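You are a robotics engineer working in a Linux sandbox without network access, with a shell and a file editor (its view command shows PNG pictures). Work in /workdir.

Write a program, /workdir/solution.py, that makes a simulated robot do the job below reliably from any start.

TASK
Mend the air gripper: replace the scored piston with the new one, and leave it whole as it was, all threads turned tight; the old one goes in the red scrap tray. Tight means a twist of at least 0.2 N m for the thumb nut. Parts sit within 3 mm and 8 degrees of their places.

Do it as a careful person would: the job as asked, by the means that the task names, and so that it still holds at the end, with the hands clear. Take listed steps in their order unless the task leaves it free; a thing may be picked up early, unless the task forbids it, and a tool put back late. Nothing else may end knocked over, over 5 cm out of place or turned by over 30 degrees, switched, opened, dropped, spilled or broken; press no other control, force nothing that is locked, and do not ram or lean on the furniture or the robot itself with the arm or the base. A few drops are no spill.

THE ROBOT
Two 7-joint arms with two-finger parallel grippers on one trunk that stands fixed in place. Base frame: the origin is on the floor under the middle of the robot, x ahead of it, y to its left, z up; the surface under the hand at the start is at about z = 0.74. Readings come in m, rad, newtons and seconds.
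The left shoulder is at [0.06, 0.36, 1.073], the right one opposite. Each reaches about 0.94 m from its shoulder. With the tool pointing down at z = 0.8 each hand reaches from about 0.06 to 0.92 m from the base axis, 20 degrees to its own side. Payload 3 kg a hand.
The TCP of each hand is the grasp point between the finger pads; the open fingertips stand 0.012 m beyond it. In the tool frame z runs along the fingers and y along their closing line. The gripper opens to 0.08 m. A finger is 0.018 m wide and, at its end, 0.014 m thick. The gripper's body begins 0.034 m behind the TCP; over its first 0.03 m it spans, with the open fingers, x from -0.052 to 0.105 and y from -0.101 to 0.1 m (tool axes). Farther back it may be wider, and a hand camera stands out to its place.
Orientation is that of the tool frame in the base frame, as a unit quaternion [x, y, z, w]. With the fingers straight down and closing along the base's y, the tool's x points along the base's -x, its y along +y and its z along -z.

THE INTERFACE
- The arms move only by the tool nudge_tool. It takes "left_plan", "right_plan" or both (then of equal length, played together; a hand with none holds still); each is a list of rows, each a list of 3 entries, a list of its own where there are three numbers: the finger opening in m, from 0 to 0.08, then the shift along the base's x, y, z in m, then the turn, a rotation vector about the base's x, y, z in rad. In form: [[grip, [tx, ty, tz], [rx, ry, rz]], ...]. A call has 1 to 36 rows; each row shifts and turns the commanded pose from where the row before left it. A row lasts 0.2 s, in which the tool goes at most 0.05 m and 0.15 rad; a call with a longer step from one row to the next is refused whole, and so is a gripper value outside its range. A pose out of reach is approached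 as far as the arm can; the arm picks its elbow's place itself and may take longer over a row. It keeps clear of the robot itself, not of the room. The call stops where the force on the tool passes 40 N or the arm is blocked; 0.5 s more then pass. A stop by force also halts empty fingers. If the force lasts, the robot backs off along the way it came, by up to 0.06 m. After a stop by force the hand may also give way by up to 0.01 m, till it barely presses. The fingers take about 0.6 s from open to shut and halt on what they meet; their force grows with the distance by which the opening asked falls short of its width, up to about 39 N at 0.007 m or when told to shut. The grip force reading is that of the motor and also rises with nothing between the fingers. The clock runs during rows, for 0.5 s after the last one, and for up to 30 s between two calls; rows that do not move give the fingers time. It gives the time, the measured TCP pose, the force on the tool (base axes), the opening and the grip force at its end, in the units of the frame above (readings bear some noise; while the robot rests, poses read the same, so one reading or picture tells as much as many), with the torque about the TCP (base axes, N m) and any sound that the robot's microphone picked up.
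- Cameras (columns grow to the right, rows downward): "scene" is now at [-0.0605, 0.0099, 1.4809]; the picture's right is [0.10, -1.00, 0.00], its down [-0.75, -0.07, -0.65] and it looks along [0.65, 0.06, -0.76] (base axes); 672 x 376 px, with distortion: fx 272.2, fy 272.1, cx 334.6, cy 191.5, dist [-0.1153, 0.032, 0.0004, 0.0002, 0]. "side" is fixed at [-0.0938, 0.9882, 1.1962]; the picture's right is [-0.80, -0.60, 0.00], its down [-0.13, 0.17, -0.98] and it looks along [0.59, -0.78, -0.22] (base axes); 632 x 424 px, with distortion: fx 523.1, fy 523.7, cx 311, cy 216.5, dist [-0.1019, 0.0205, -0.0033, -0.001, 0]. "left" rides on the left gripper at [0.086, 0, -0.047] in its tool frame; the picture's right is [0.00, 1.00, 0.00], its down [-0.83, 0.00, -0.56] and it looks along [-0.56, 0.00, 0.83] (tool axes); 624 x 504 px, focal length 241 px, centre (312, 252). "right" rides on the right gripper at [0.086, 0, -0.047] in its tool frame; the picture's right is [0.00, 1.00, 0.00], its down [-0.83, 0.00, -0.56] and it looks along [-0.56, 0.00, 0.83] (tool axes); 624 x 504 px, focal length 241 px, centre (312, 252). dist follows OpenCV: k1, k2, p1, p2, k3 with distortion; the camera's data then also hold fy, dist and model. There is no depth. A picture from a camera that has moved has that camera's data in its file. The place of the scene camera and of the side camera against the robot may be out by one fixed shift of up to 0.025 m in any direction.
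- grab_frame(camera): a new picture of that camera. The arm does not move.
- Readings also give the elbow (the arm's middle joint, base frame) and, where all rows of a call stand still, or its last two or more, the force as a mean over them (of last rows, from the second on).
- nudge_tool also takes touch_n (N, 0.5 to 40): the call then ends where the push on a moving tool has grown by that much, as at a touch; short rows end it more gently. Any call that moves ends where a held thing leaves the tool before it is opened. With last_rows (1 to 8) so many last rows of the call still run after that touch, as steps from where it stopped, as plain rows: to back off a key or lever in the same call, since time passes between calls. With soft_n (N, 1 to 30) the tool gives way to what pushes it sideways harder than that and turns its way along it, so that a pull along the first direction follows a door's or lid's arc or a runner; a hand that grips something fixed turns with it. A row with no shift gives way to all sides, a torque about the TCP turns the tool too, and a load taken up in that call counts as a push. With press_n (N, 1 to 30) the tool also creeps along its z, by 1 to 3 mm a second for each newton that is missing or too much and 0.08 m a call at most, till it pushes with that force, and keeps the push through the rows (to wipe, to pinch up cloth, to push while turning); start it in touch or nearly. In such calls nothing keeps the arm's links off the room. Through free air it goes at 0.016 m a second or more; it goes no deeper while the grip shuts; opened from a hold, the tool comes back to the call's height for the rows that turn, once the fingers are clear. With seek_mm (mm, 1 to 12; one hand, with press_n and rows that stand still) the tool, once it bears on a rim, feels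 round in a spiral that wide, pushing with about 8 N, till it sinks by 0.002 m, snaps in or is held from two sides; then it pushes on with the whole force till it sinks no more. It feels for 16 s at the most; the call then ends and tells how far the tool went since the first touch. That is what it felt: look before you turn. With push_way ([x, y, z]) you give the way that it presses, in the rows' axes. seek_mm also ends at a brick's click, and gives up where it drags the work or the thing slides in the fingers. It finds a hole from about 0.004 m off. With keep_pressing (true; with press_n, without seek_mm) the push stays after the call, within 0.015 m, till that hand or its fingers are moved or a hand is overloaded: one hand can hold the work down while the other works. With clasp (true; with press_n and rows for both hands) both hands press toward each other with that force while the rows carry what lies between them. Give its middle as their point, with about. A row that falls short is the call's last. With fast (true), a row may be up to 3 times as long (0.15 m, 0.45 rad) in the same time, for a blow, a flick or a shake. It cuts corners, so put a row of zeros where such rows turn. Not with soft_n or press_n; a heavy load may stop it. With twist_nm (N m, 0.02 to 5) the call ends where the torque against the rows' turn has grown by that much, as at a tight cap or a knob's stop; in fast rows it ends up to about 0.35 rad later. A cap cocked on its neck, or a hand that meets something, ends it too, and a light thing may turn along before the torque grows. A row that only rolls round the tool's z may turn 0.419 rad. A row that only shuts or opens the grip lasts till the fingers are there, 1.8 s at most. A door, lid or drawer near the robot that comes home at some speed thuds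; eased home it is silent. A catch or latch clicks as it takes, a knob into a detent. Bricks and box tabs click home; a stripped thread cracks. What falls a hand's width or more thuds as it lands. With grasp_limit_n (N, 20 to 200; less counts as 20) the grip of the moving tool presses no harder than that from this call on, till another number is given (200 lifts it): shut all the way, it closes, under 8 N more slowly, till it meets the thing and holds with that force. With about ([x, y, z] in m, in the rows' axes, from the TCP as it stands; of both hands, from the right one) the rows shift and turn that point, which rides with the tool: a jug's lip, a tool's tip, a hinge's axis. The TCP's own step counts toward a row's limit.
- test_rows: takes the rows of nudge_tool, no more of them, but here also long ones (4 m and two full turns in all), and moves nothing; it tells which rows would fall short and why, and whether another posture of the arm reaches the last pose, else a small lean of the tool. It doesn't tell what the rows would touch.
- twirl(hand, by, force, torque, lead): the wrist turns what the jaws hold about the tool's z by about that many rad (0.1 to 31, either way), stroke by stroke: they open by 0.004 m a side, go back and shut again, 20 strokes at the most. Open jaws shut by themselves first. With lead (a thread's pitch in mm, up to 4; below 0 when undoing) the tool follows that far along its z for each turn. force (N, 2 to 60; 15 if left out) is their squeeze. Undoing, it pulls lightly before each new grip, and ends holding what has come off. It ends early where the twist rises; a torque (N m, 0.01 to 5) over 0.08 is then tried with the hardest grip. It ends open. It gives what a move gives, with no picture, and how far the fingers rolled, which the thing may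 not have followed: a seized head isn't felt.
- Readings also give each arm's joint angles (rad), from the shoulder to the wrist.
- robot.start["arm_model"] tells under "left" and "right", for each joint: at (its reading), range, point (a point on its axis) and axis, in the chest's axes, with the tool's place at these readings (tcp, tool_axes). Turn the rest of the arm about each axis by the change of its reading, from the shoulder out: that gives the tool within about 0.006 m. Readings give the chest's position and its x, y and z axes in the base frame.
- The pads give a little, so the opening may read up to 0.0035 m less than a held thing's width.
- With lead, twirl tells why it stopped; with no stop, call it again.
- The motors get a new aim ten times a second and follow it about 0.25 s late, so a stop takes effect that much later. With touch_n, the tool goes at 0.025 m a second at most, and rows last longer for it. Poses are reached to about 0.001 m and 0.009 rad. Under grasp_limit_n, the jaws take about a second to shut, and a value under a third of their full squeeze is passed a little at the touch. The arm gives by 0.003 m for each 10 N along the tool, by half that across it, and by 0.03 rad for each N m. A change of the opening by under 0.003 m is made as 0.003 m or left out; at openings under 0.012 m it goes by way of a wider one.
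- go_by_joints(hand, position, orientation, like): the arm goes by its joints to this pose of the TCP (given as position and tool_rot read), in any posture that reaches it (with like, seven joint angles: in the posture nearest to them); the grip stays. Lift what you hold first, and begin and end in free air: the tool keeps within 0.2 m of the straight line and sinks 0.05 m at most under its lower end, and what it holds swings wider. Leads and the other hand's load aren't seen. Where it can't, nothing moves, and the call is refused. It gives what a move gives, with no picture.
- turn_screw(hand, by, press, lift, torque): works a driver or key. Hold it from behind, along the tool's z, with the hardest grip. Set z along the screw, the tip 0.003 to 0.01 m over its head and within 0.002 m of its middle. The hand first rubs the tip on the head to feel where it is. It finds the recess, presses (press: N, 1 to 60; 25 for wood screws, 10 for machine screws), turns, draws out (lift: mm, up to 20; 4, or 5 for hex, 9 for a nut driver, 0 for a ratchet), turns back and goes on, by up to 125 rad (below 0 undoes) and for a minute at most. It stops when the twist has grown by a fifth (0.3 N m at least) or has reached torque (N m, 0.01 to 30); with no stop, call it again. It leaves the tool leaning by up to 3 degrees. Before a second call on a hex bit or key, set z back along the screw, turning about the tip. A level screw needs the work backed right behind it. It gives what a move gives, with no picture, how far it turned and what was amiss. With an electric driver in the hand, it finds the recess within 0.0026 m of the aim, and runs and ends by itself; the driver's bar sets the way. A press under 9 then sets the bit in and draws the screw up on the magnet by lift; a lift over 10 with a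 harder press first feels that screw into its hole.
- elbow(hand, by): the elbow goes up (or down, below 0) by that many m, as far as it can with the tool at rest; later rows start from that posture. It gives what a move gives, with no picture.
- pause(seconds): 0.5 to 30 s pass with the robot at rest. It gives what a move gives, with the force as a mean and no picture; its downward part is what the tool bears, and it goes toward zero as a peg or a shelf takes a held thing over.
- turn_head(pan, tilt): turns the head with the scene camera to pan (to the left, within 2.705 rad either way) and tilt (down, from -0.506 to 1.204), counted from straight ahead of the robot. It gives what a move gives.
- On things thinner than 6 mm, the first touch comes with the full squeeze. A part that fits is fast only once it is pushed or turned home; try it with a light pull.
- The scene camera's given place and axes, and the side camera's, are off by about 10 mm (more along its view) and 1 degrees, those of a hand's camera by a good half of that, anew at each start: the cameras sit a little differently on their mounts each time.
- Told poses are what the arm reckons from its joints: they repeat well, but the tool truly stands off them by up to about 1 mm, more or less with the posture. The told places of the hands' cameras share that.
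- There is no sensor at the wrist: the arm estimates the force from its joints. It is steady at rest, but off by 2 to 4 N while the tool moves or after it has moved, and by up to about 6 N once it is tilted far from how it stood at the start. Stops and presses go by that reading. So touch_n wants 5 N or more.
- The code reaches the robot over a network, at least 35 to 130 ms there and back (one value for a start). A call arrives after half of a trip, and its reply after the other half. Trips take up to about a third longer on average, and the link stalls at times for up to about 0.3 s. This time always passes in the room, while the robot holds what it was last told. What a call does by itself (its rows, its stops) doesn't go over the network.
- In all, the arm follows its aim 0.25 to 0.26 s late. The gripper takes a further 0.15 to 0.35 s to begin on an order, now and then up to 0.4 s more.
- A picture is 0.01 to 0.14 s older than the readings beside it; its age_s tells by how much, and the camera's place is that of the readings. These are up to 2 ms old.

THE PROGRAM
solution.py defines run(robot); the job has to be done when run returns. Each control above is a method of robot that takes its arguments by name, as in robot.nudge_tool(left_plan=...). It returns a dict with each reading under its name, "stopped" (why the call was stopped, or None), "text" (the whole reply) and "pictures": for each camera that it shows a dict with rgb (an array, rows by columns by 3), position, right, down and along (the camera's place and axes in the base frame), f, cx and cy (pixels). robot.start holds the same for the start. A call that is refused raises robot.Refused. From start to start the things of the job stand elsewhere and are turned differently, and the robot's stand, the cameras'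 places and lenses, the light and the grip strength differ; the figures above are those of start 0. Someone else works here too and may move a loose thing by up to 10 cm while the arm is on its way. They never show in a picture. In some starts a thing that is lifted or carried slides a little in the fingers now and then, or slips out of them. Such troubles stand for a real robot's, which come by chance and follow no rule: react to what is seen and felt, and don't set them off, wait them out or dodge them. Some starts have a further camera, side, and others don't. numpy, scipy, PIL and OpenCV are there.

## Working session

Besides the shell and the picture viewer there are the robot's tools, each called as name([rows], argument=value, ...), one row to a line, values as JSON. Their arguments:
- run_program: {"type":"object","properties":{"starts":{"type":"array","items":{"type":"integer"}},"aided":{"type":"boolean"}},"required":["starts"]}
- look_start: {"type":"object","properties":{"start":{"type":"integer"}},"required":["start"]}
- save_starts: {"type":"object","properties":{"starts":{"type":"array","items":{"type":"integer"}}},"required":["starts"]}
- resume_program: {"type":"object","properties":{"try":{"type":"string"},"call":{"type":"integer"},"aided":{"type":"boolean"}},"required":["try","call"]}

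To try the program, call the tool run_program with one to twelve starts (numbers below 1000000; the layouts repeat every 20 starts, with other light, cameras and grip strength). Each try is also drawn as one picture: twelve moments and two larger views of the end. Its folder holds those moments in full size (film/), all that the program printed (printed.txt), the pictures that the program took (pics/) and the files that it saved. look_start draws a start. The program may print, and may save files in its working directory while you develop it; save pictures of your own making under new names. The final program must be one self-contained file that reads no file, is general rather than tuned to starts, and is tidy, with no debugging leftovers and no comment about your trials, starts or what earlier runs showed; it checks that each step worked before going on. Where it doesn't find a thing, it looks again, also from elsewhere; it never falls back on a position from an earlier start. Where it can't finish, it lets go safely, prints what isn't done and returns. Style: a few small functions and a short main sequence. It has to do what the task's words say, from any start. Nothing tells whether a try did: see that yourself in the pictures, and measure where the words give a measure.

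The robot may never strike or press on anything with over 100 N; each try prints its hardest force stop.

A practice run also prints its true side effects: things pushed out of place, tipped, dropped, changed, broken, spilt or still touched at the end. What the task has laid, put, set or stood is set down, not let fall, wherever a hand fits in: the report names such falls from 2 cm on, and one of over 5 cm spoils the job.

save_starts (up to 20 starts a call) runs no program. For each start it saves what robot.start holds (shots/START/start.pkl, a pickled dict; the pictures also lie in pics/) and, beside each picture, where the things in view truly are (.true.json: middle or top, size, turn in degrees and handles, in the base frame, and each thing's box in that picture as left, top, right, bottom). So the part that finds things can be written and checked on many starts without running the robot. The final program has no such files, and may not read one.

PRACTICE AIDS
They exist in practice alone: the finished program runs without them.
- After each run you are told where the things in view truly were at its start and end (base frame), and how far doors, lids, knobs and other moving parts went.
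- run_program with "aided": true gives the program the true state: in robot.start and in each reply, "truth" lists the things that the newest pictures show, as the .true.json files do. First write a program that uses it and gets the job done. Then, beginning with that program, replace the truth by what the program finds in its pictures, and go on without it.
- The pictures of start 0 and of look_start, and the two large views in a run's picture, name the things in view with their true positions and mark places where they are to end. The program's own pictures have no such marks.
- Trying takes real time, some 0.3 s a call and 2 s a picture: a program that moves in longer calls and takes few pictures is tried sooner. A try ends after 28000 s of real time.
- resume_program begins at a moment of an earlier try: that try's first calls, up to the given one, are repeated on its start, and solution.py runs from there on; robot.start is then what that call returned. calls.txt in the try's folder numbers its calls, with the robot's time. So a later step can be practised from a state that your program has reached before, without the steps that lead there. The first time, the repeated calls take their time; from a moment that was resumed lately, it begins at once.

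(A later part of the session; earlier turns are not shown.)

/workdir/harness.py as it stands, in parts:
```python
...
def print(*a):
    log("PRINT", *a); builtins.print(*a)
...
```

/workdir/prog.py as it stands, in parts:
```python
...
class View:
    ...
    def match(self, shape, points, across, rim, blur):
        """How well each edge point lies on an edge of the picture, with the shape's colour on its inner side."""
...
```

View /workdir/runs/025_start103/film.png

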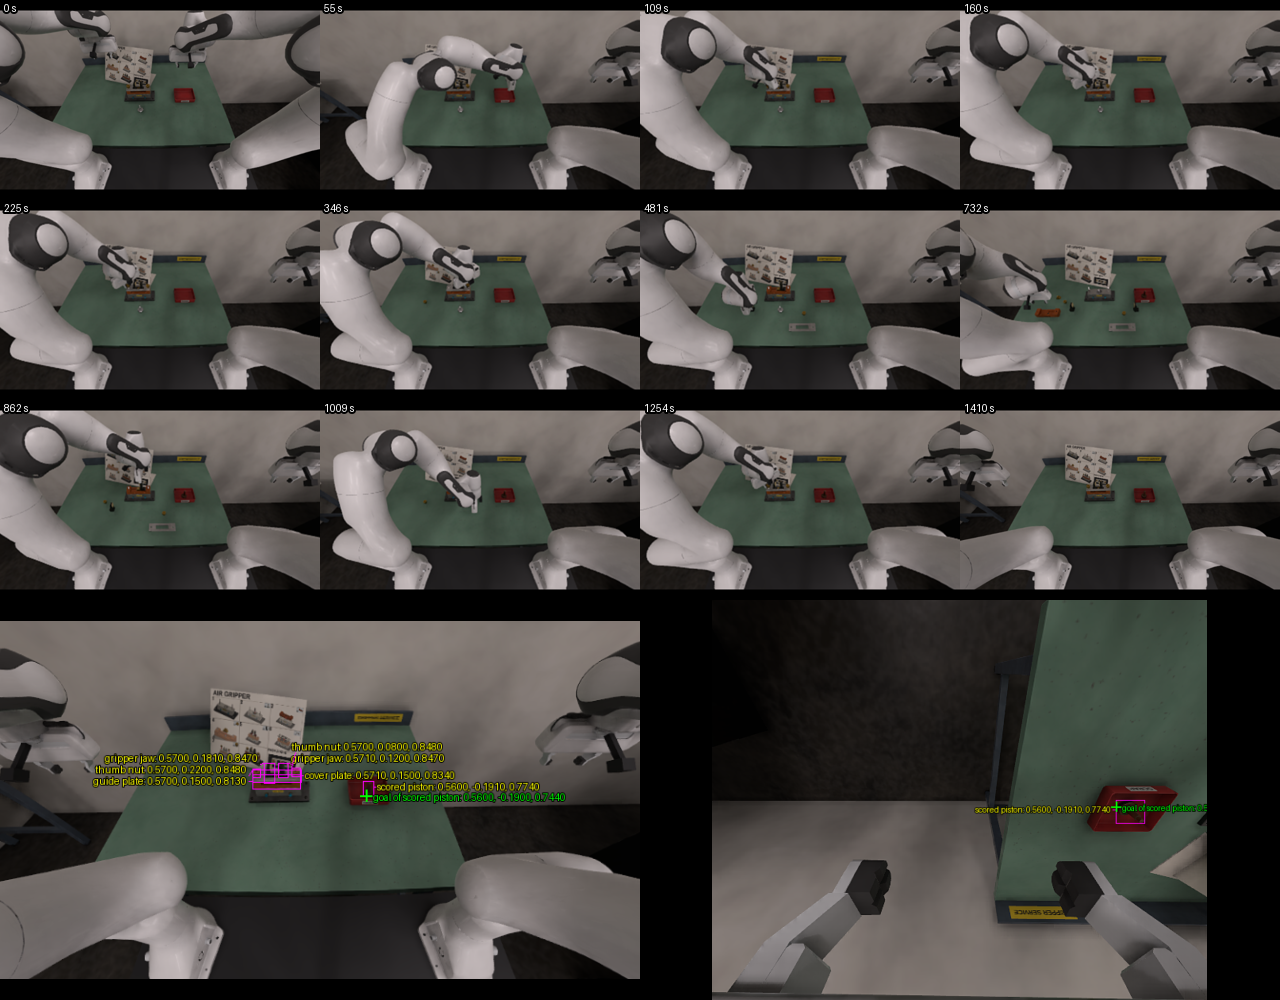

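View /workdir/runs/025_start110/film.png

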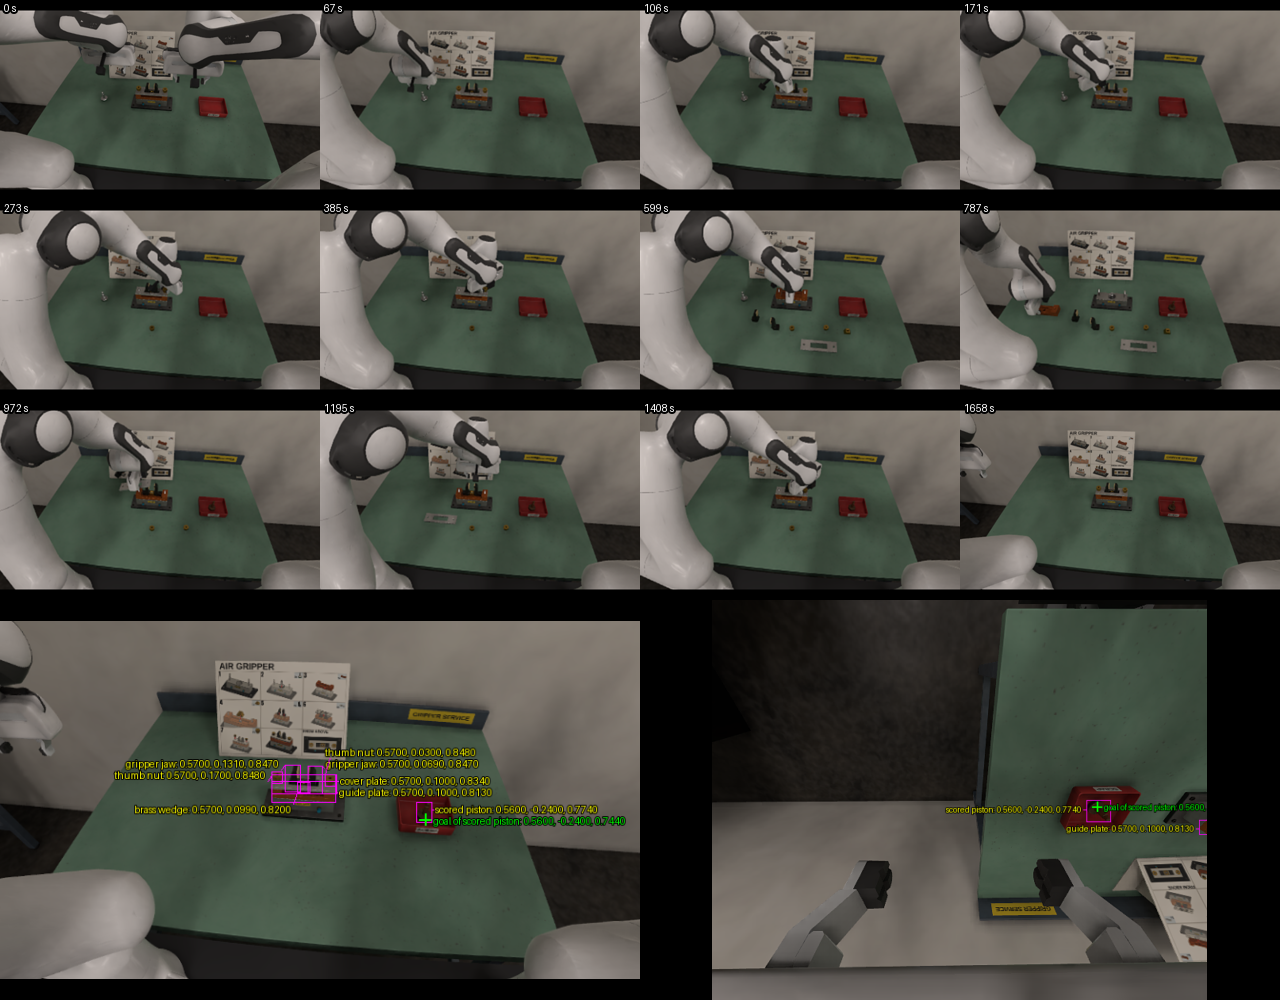

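```bash
cd /workdir; ls runs/025_start110 runs/025_start110/pics | head -30; ls runs/025_start110/pics | wc -l; head -20 runs/025_start110/calls.txt | cut -c1-200; tail -30 runs/025_start110/calls.txt | cut -c1-200
```

```text
runs/025_start110:
calls.txt
film
film.png
pics
printed.txt
solution.py

runs/025_start110/pics:
000_left.json
000_left.png
000_right.json
000_right.png
000_scene.json
000_scene.png
000_side.json
000_side.png
006_left.json
006_left.png
011_left.json
011_left.png
015_left.json
015_left.png
020_left.json
020_left.png
025_left.json
025_left.png
030_left.json
030_left.png
035_left.json
240
1 4.8 s nudge_tool
2 4.9 s test_rows
3 6.5 s nudge_tool
4 7.7 s pause
5 7.8 s grab_frame
6 8.0 s test_rows
7 11.4 s nudge_tool
8 12.6 s pause
9 12.7 s grab_frame
10 12.9 s test_rows
11 15.7 s nudge_tool
12 16.8 s pause
13 16.9 s grab_frame
14 17.2 s test_rows
15 20.6 s nudge_tool
16 21.8 s pause
17 21.9 s grab_frame
18 22.1 s test_rows
19 25.5 s nudge_tool
20 26.6 s pause
836 1558.5 s nudge_tool
837 1561.5 s nudge_tool
838 1563.1 s nudge_tool
839 1566.3 s nudge_tool
840 1573.6 s twirl
841 1576.8 s nudge_tool
842 1584.0 s twirl
843 1587.4 s nudge_tool
844 1594.6 s twirl
845 1597.9 s nudge_tool
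846 1613.3 s twirl
847 1616.9 s nudge_tool
848 1619.7 s nudge_tool
849 1622.7 s nudge_tool
850 1635.5 s twirl
851 1637.0 s nudge_tool
852 1637.1 s test_rows
853 1639.5 s nudge_tool
854 1640.6 s pause
855 1640.8 s grab_frame
856 1640.9 s test_rows
857 1644.4 s nudge_tool
858 1645.5 s pause
859 1645.6 s grab_frame
860 1648.0 s nudge_tool
861 1652.4 s nudge_tool
862 1654.5 s go_by_joints
863 1655.8 s nudge_tool
864 1657.0 s nudge_tool
865 1658.0 s go_by_joints
```

```bash
cd /workdir; cat > sheet.py <<'E'
import sys,glob,cv2,numpy as np
run,a,b=sys.argv[1],int(sys.argv[2]),int(sys.argv[3]); cols=int(sys.argv[4]) if len(sys.argv)>4 else 6
T={int(l.split()[0]):l.split()[1] for l in open(f'runs/{run}/calls.txt')}
ims=[]
for f in sorted(glob.glob(f'runs/{run}/pics/*_*.png'),key=lambda f:int(f.split('/')[-1].split('_')[0])):
    n=int(f.split('/')[-1].split('_')[0])
    if a<=n<=b and ('left' in f or 'right' in f):
        im=(255*(cv2.imread(f)[::-1,::-1]/255.)**0.7).astype(np.uint8); im=cv2.resize(im,(2000//cols,2000*504//624//cols),interpolation=cv2.INTER_AREA)
        cv2.putText(im,f'{n} {T.get(n-1)}',(4,16),0,0.5,(0,255,255),1); ims.append(im)
ims+=[ims[0]*0]*(-len(ims)%cols)
cv2.imwrite(sys.argv[5] if len(sys.argv)>5 else 'v/a.png',np.vstack([np.hstack(ims[k:k+cols]) for k in range(0,len(ims),cols)]))
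E
awk '$2>985 && $2<1330' runs/025_start110/calls.txt | sed -n '1p;$p'; python3 sheet.py 025_start110 585 730 6; python3 sheet.py 025_start103 750 800 2 v/b.png
```

```text
566 986.3 s nudge_tool
745 1328.5 s nudge_tool
```

View /workdir/v/a.png

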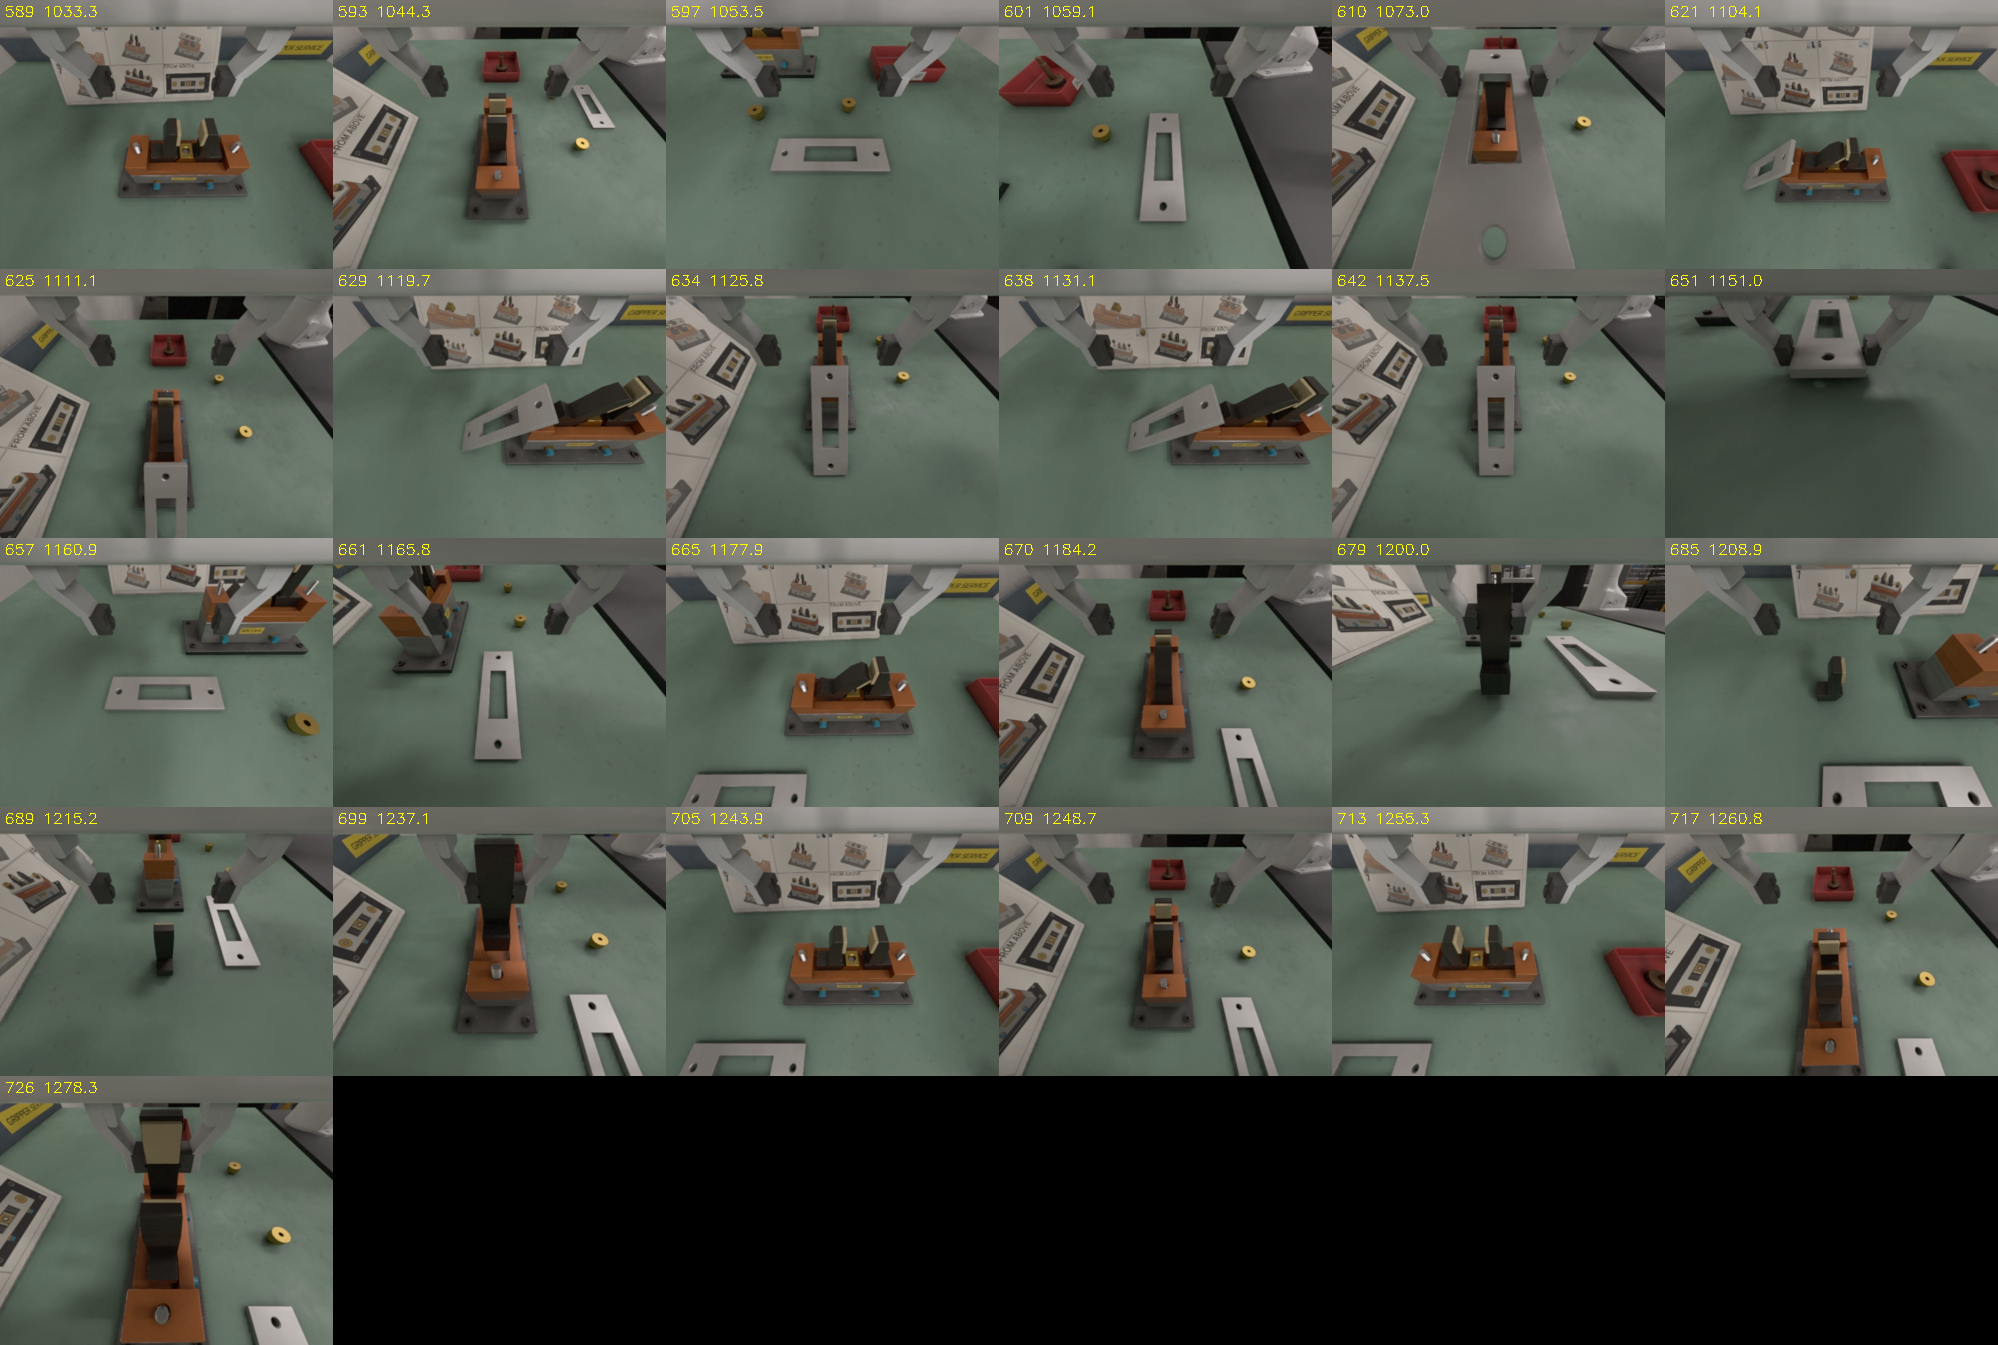

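View /workdir/v/b.png

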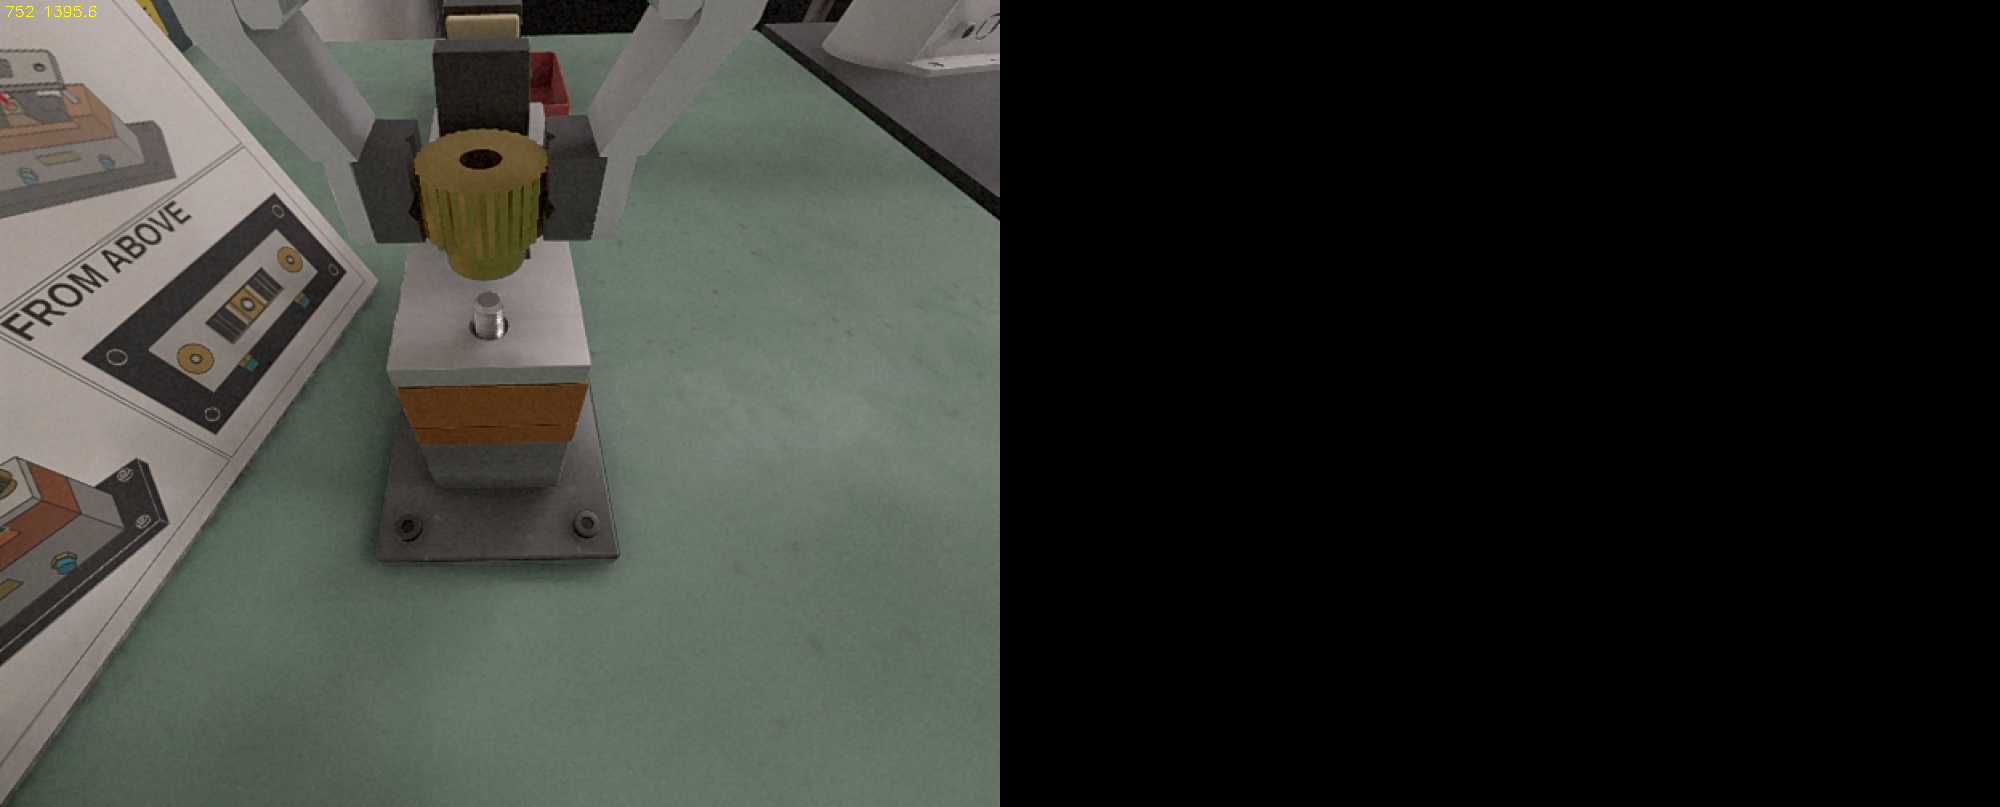

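```bash
cd /workdir; cat > sheet.py <<'E'
import sys,glob,cv2,numpy as np
run,a,b=sys.argv[1],float(sys.argv[2]),float(sys.argv[3]); cols=int(sys.argv[4]) if len(sys.argv)>4 else 6
G=[(int(l.split()[0]),float(l.split()[1])) for l in open(f'runs/{run}/calls.txt') if 'grab_frame' in l]
F=[f for f in sorted(glob.glob(f'runs/{run}/pics/*_*.png'),key=lambda f:int(f.split('/')[-1].split('_')[0])) if '/000_' not in f]
print(len(G),len(F)); ims=[]
for f,(n,t) in zip(F,G):
    if a<=t<=b:
        im=(255*(cv2.imread(f)[::-1,::-1]/255.)**0.7).astype(np.uint8); im=cv2.resize(im,(2000//cols,2000*504//624//cols),interpolation=cv2.INTER_AREA)
        cv2.putText(im,f'{f.split("/")[-1][:3]} c{n} {t}',(4,16),0,0.5,(0,255,255),1); ims.append(im); print(f,n,t)
ims+=[ims[0]*0]*(-len(ims)%cols)
cv2.imwrite(sys.argv[5] if len(sys.argv)>5 else 'v/a.png',np.vstack([np.hstack(ims[k:k+cols]) for k in range(0,len(ims),cols)]))
E
python3 sheet.py 025_start110 900 1010 4; awk '$2>925 && $2<1000' runs/025_start110/calls.txt | tr '\n' ';'; python3 sheet.py 025_start103 780 1200 7 v/b.png | head -1
```

```text
116 116
runs/025_start110/pics/569_left.png 518 904.6
runs/025_start110/pics/573_left.png 522 909.4
runs/025_start110/pics/583_left.png 531 922.0
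runs/025_start110/pics/589_left.png 537 934.5
runs/025_start110/pics/593_left.png 541 939.4
runs/025_start110/pics/597_left.png 545 944.6
runs/025_start110/pics/601_left.png 549 949.5
runs/025_start110/pics/610_left.png 558 962.5
runs/025_start110/pics/621_left.png 568 987.5
runs/025_start110/pics/625_left.png 572 992.4
532 927.9 s nudge_tool;533 929.5 s nudge_tool;534 929.7 s test_rows;535 933.3 s nudge_tool;536 934.4 s pause;537 934.5 s grab_frame;538 934.7 s test_rows;539 938.1 s nudge_tool;540 939.2 s pause;541 939.4 s grab_frame;542 940.0 s test_rows;543 943.4 s nudge_tool;544 944.5 s pause;545 944.6 s grab_frame;546 944.8 s test_rows;547 948.3 s nudge_tool;548 949.4 s pause;549 949.5 s grab_frame;550 950.2 s test_rows;551 952.2 s nudge_tool;552 954.1 s nudge_tool;553 956.0 s nudge_tool;554 956.2 s test_rows;555 957.4 s nudge_tool;556 961.2 s nudge_tool;557 962.4 s pause;558 962.5 s grab_frame;559 966.3 s nudge_tool;560 971.6 s nudge_tool;561 973.3 s nudge_tool;562 979.3 s nudge_tool;563 980.9 s nudge_tool;564 982.7 s nudge_tool;565 982.8 s test_rows;566 986.3 s nudge_tool;567 987.4 s pause;568 987.5 s grab_frame;569 987.7 s test_rows;570 991.1 s nudge_tool;571 992.2 s pause;572 992.4 s grab_frame;97 97
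```

View /workdir/v/b.png

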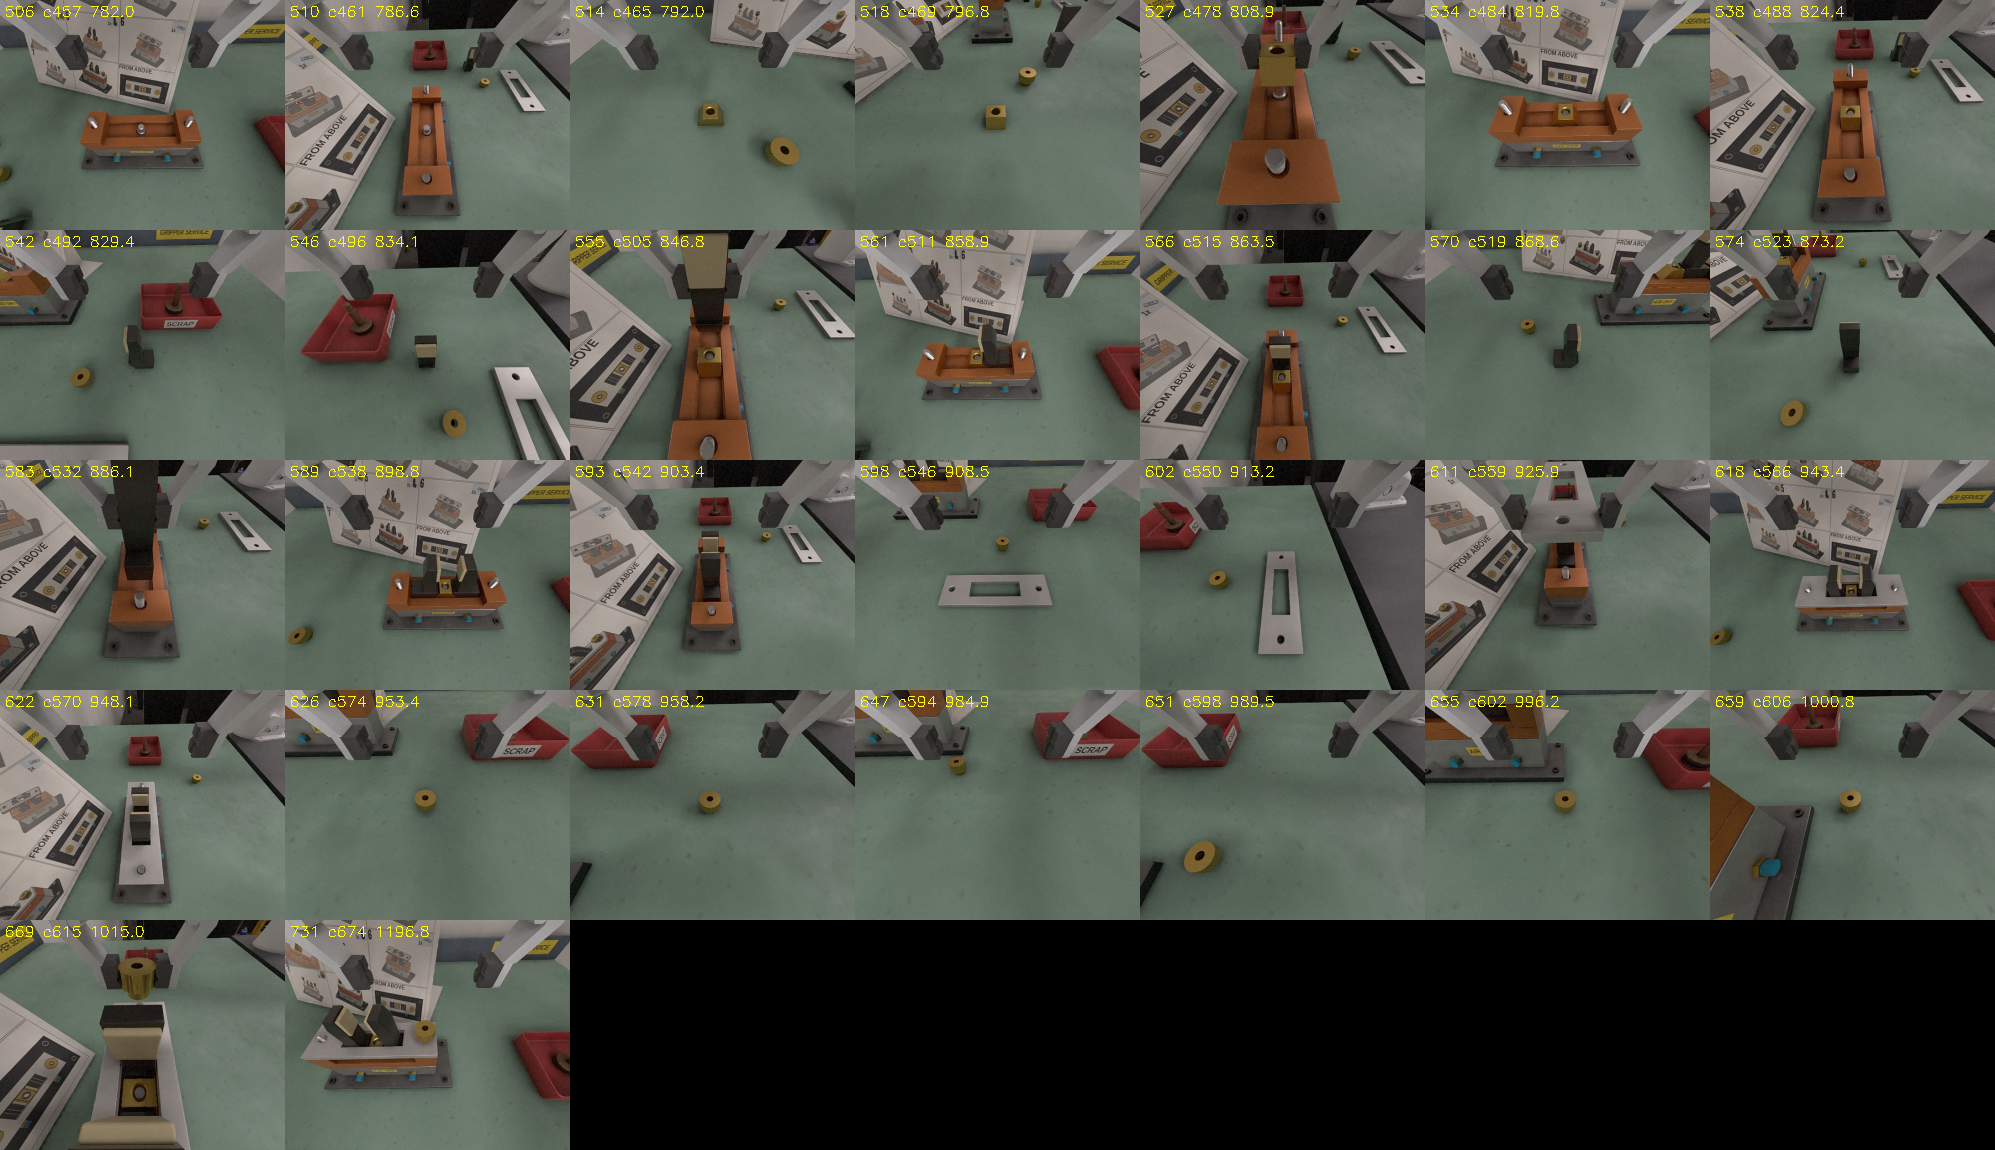

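```bash
cd /workdir; cat > t41.py <<'E'
import re,glob,collections,numpy as np
D=collections.defaultdict(list)
for f in glob.glob('runs/02[0-4]_start*/log.txt'):
    for l in open(f):
        m=re.match(r'  hold (\S+) (\S+) vs (\S+) by (\S+) (.*) at \[(\S+) (\S+) (\S+)\] h\S+ t(\d+) ERR \[(\S+) (\S+) (\S+)\]',l)
        if not m: continue
        e=np.linalg.norm([float(m[i]) for i in (10,11,12)])
        D[m[5],m[1],'good' if e<4 else 'BAD','up' if int(m[9])<10 else 'tilted'].append(float(m[2]))
for k in sorted(D):
    v=np.sort(D[k]); print(k,len(v),v[:4],np.median(v).round(2),v[-3:])
E
python3 t41.py; cat runs/025_start110/pics/610_left.json; python3 sheet.py 025_start110 940 965 3 >/dev/null
```

```text
('cover plate', 'SLID', 'BAD', 'up') 1 [0.63] 0.63 [0.63]
('cover plate', 'SLID', 'good', 'up') 3 [1.18 1.18 1.22] 1.18 [1.18 1.18 1.22]
('cover plate', 'ok', 'BAD', 'up') 1 [0.78] 0.78 [0.78]
('cover plate', 'ok', 'good', 'up') 55 [1.22 1.23 1.25 1.26] 1.33 [1.4  1.43 1.46]
('guide plate', 'SLID', 'BAD', 'tilted') 1 [0.66] 0.66 [0.66]
('guide plate', 'SLID', 'BAD', 'up') 2 [0.58 0.87] 0.72 [0.58 0.87]
('guide plate', 'SLID', 'good', 'tilted') 1 [0.98] 0.98 [0.98]
('guide plate', 'SLID', 'good', 'up') 4 [0.58 0.74 0.87 0.93] 0.8 [0.74 0.87 0.93]
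('guide plate', 'ok', 'BAD', 'up') 1 [0.75] 0.75 [0.75]
('guide plate', 'ok', 'good', 'tilted') 2 [0.71 1.07] 0.89 [0.71 1.07]
('guide plate', 'ok', 'good', 'up') 55 [0.79 0.86 0.86 0.87] 1.11 [1.27 1.28 1.29]
('jaw', 'SLID', 'BAD', 'tilted') 5 [0.93 1.03 1.08 1.09] 1.08 [1.08 1.09 1.2 ]
('jaw', 'SLID', 'BAD', 'up') 2 [0.95 0.97] 0.96 [0.95 0.97]
('jaw', 'SLID', 'good', 'tilted') 3 [0.7  0.75 0.84] 0.75 [0.7  0.75 0.84]
('jaw', 'SLID', 'good', 'up') 10 [0.79 0.79 0.89 0.93] 1.0 [1.18 1.22 1.38]
('jaw', 'ok', 'BAD', 'tilted') 1 [1.32] 1.32 [1.32]
('jaw', 'ok', 'BAD', 'up') 2 [1.22 1.25] 1.23 [1.22 1.25]
('jaw', 'ok', 'good', 'tilted') 30 [0.65 0.68 0.74 0.79] 1.13 [1.38 1.38 1.49]
('jaw', 'ok', 'good', 'up') 146 [1.   1.1  1.15 1.24] 1.35 [1.54 1.57 1.57]
('new piston', 'SLID', 'BAD', 'tilted') 1 [0.82] 0.82 [0.82]
('new piston', 'SLID', 'good', 'up') 1 [0.97] 0.97 [0.97]
('new piston', 'ok', 'BAD', 'tilted') 1 [0.85] 0.85 [0.85]
('new piston', 'ok', 'good', 'up') 34 [0.91 0.92 0.92 0.93] 0.97 [1.02 1.04 1.05]
('scored piston', 'SLID', 'good', 'up') 1 [1.1] 1.1 [1.1]
('scored piston', 'ok', 'good', 'tilted') 1 [1.12] 1.12 [1.12]
('scored piston', 'ok', 'good', 'up') 44 [0.83 0.84 0.84 0.85] 0.9 [1.19 1.19 1.19]
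('thumb nut', 'SLID', 'BAD', 'tilted') 1 [0.52] 0.52 [0.52]
('thumb nut', 'SLID', 'good', 'tilted') 1 [0.96] 0.96 [0.96]
('thumb nut', 'SLID', 'good', 'up') 3 [0.76 1.03 1.2 ] 1.03 [0.76 1.03 1.2 ]
('thumb nut', 'ok', 'BAD', 'up') 1 [0.9] 0.9 [0.9]
('thumb nut', 'ok', 'good', 'tilted') 7 [1.11 1.24 1.25 1.33] 1.33 [1.38 1.41 1.46]
('thumb nut', 'ok', 'good', 'up') 124 [1.14 1.19 1.2  1.25] 1.31 [1.37 1.37 1.41]
('wedge', 'SLID', 'BAD', 'tilted') 1 [1.14] 1.14 [1.14]
('wedge', 'SLID', 'good', 'tilted') 2 [1.03 1.14] 1.08 [1.03 1.14]
('wedge', 'ok', 'BAD', 'tilted') 1 [1.28] 1.28 [1.28]
('wedge', 'ok', 'good', 'tilted') 4 [1.2  1.24 1.41 1.54] 1.32 [1.24 1.41 1.54]
('wedge', 'ok', 'good', 'up') 42 [1.02 1.27 1.27 1.27] 1.34 [1.39 1.43 1.43]
{"position": [0.5702, 0.2505, 0.9562], "right": [1.0, 0.005, -0.0014], "down": [0.0049, -0.8282, 0.5604], "along": [0.0016, -0.5604, -0.8283], "f": 240.9, "cx": 312.0, "cy": 252.0, "age_s": 0.03}
```

View /workdir/v/a.png

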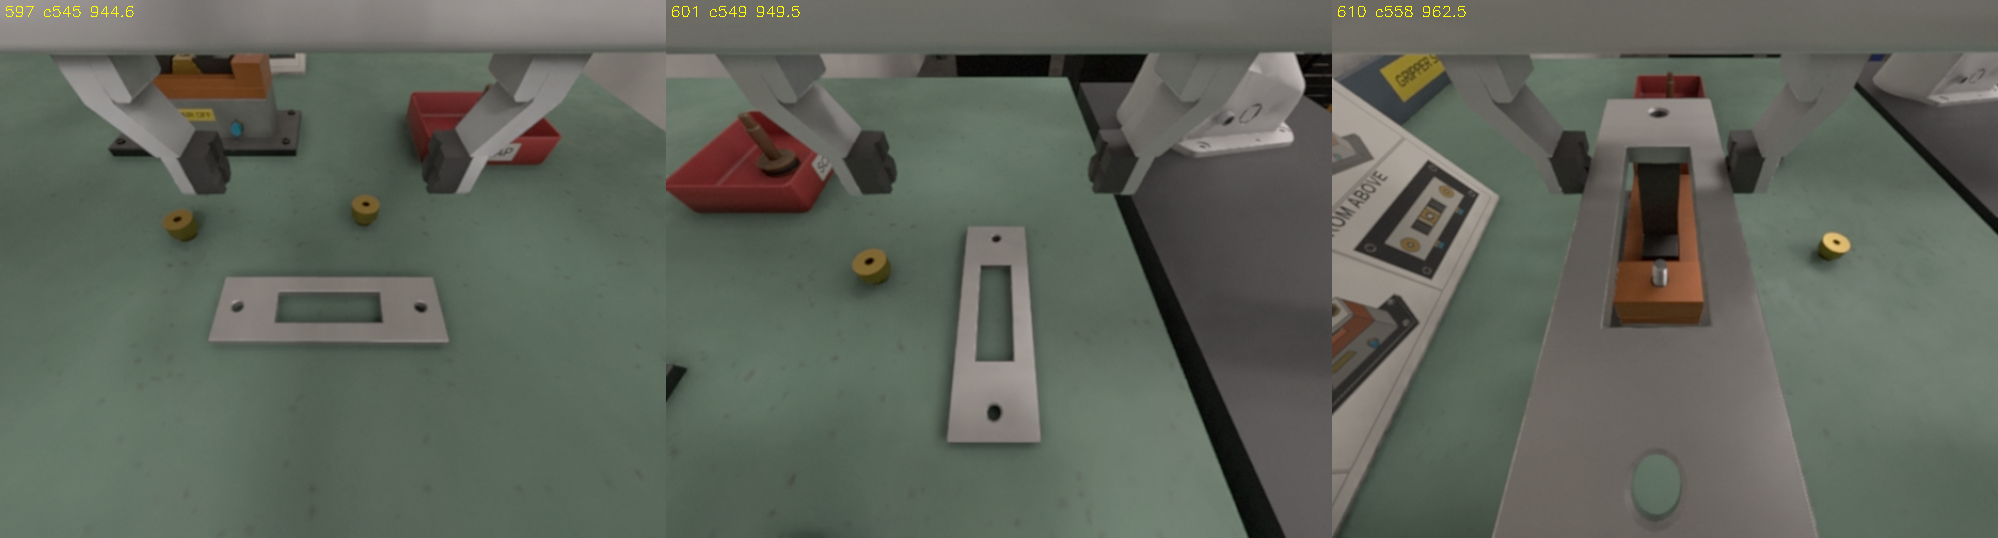

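```bash
cd /workdir; for s in 100 101 102 106 107 111; do echo "== $s"; cat runs/025_start$s/printed.txt | head -8; grep go_by_joints runs/025_start$s/calls.txt | tr '\n' ';'; echo; done
```

```text
== 100
Trying again: the left hand was stopped on its way, or has lost its load.
479 814.0 s go_by_joints;482 818.2 s go_by_joints;767 1409.0 s go_by_joints;770 1412.3 s go_by_joints;
== 101
Trying again: the left hand was stopped on its way, or has lost its load.
Trying again: the cover plate has slipped out.
229 448.8 s go_by_joints;232 452.1 s go_by_joints;290 542.2 s go_by_joints;293 545.4 s go_by_joints;780 1430.0 s go_by_joints;783 1433.5 s go_by_joints;
== 102
Trying again: the left hand was stopped on its way, or has lost its load.
703 1241.6 s go_by_joints;706 1249.3 s go_by_joints;850 1535.9 s go_by_joints;853 1539.0 s go_by_joints;
== 106
Trying again: the left hand was stopped on its way, or has lost its load.
Trying again: the right hand was stopped on its way, or has lost its load.
Trying again: the left hand was stopped on its way, or has lost its load.
Trying again: there is no room to grasp or push the new piston.
Trying again: the left hand was stopped on its way, or has lost its load.
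247 461.4 s go_by_joints;250 465.3 s go_by_joints;420 730.7 s go_by_joints;424 739.9 s go_by_joints;506 879.8 s go_by_joints;509 883.9 s go_by_joints;529 966.9 s go_by_joints;532 970.2 s go_by_joints;588 1081.9 s go_by_joints;591 1085.1 s go_by_joints;923 1772.4 s go_by_joints;926 1775.7 s go_by_joints;
== 107
Trying again: the left hand was stopped on its way, or has lost its load.
328 573.0 s go_by_joints;331 577.3 s go_by_joints;756 1440.8 s go_by_joints;759 1444.3 s go_by_joints;
== 111
Trying again: the left hand was stopped on its way, or has lost its load.
302 529.9 s go_by_joints;305 533.3 s go_by_joints;792 1473.9 s go_by_joints;795 1477.7 s go_by_joints;
```

```bash
cd /workdir; cat > ev.py <<'E'
# the two pictures before and four after each recovery
import sys,glob,cv2,numpy as np
rows=[]
for run in sys.argv[1:]:
    C=[l.split() for l in open(f'runs/{run}/calls.txt')]
    G=[int(c[0]) for c in C if c[3]=='grab_frame']; J=[int(c[0]) for c in C if c[3]=='go_by_joints'][:-2:2]
    F=[f for f in sorted(glob.glob(f'runs/{run}/pics/*_*.png'),key=lambda f:int(f.split('/')[-1].split('_')[0])) if '/000_' not in f]
    for j in J:
        k=np.searchsorted(G,j); ims=[]
        print(run,j,' '.join(f'{c[3][:5]}:{float(c[1])-float(b[1]):.1f}' for b,c in zip(C[G[k-1]-1:j],C[G[k-1]:j])))
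        for i in range(k-2,k+5):
            i=min(i,len(F)-1); im=(255*(cv2.imread(F[i])[::-1,::-1]/255.)**0.7).astype(np.uint8); im=cv2.resize(im,(285,230),interpolation=cv2.INTER_AREA)
            cv2.putText(im,f'{run[9:]} c{G[i]}'+(' after' if i>=k else ''),(4,16),0,0.5,(0,255,255),1); ims.append(im)
        rows.append(np.hstack(ims))
cv2.imwrite('v/a.png',np.vstack(rows[:6])); len(rows)>6 and cv2.imwrite('v/b.png',np.vstack(rows[6:]))
E
python3 ev.py 025_start100 025_start101 025_start102 025_start107 025_start111 025_start106
```

```text
025_start100 479 test_:0.3 nudge:1.6 nudge:2.1 nudge:1.9 test_:0.1 nudge:1.2 nudge:1.3 nudge:1.4 nudge:2.6 nudge:3.4 go_by:2.0
025_start101 229 test_:0.6 nudge:1.9 nudge:2.1 nudge:2.9 nudge:1.6 nudge:0.9 nudge:3.4 nudge:1.6 nudge:0.9 nudge:3.4 nudge:1.5 nudge:1.0 nudge:3.3 nudge:1.7 nudge:0.9 nudge:3.2 nudge:1.5 nudge:1.0 nudge:3.3 nudge:1.7 nudge:0.9 nudge:3.4 nudge:1.5 nudge:1.0 nudge:3.2 nudge:1.5 nudge:1.0 nudge:3.1 nudge:1.6 nudge:0.9 nudge:3.0 nudge:1.5 nudge:1.0 nudge:3.2 nudge:1.5 nudge:1.0 nudge:3.3 nudge:1.6 nudge:0.9 nudge:3.4 nudge:1.5 nudge:1.0 nudge:3.3 nudge:1.6 nudge:0.9 nudge:3.6 nudge:1.5 nudge:1.0 nudge:3.4 nudge:1.5 nudge:1.0 nudge:3.1 nudge:1.6 nudge:0.9 nudge:3.0 nudge:1.5 nudge:1.0 nudge:3.1 nudge:1.6 nudge:0.9 nudge:3.4 nudge:1.5 nudge:1.0 nudge:3.4 nudge:1.5 nudge:1.0 nudge:3.1 nudge:1.7 nudge:0.9 nudge:3.0 nudge:1.5 nudge:1.0 test_:0.1 nudge:1.6 nudge:2.8 nudge:1.2 nudge:3.1 nudge:4.6 go_by:1.1
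025_start101 290 nudge:0.4 nudge:1.4 nudge:3.0 nudge:3.4 go_by:1.4
025_start102 703 test_:0.4 nudge:1.5 nudge:2.2 nudge:1.3 test_:0.1 nudge:1.1 nudge:2.4 nudge:1.3 nudge:2.2 nudge:3.4 go_by:3.2
025_start107 328 test_:0.5 nudge:1.5 nudge:2.0 nudge:2.1 test_:0.5 nudge:1.5 nudge:1.3 nudge:2.4 nudge:4.2 go_by:1.5
025_start111 302 test_:0.5 nudge:1.6 nudge:3.1 nudge:1.8 test_:0.3 nudge:2.1 nudge:3.3 nudge:1.4 nudge:2.8 nudge:4.5 go_by:1.6
025_start106 247 test_:0.8 nudge:1.8 nudge:2.4 nudge:1.9 test_:0.3 nudge:1.8 nudge:1.4 nudge:3.0 nudge:4.4 go_by:2.5
025_start106 420 nudge:6.1 test_:0.1 nudge:4.8 nudge:2.7 nudge:1.4 test_:0.2 nudge:2.5 nudge:2.8 nudge:2.0 nudge:1.2 go_by:5.6
025_start106 506 test_:0.7 nudge:1.4 nudge:2.7 nudge:1.4 test_:0.2 nudge:1.2 nudge:3.1 nudge:1.2 nudge:2.6 nudge:5.4 go_by:1.8
025_start106 529 nudge:29.1 nudge:4.6 go_by:1.4
025_start106 588 test_:0.5 nudge:3.4 nudge:2.8 nudge:1.4 test_:0.8 nudge:2.4 nudge:1.7 nudge:1.4 nudge:2.6 nudge:5.1 go_by:2.1
```

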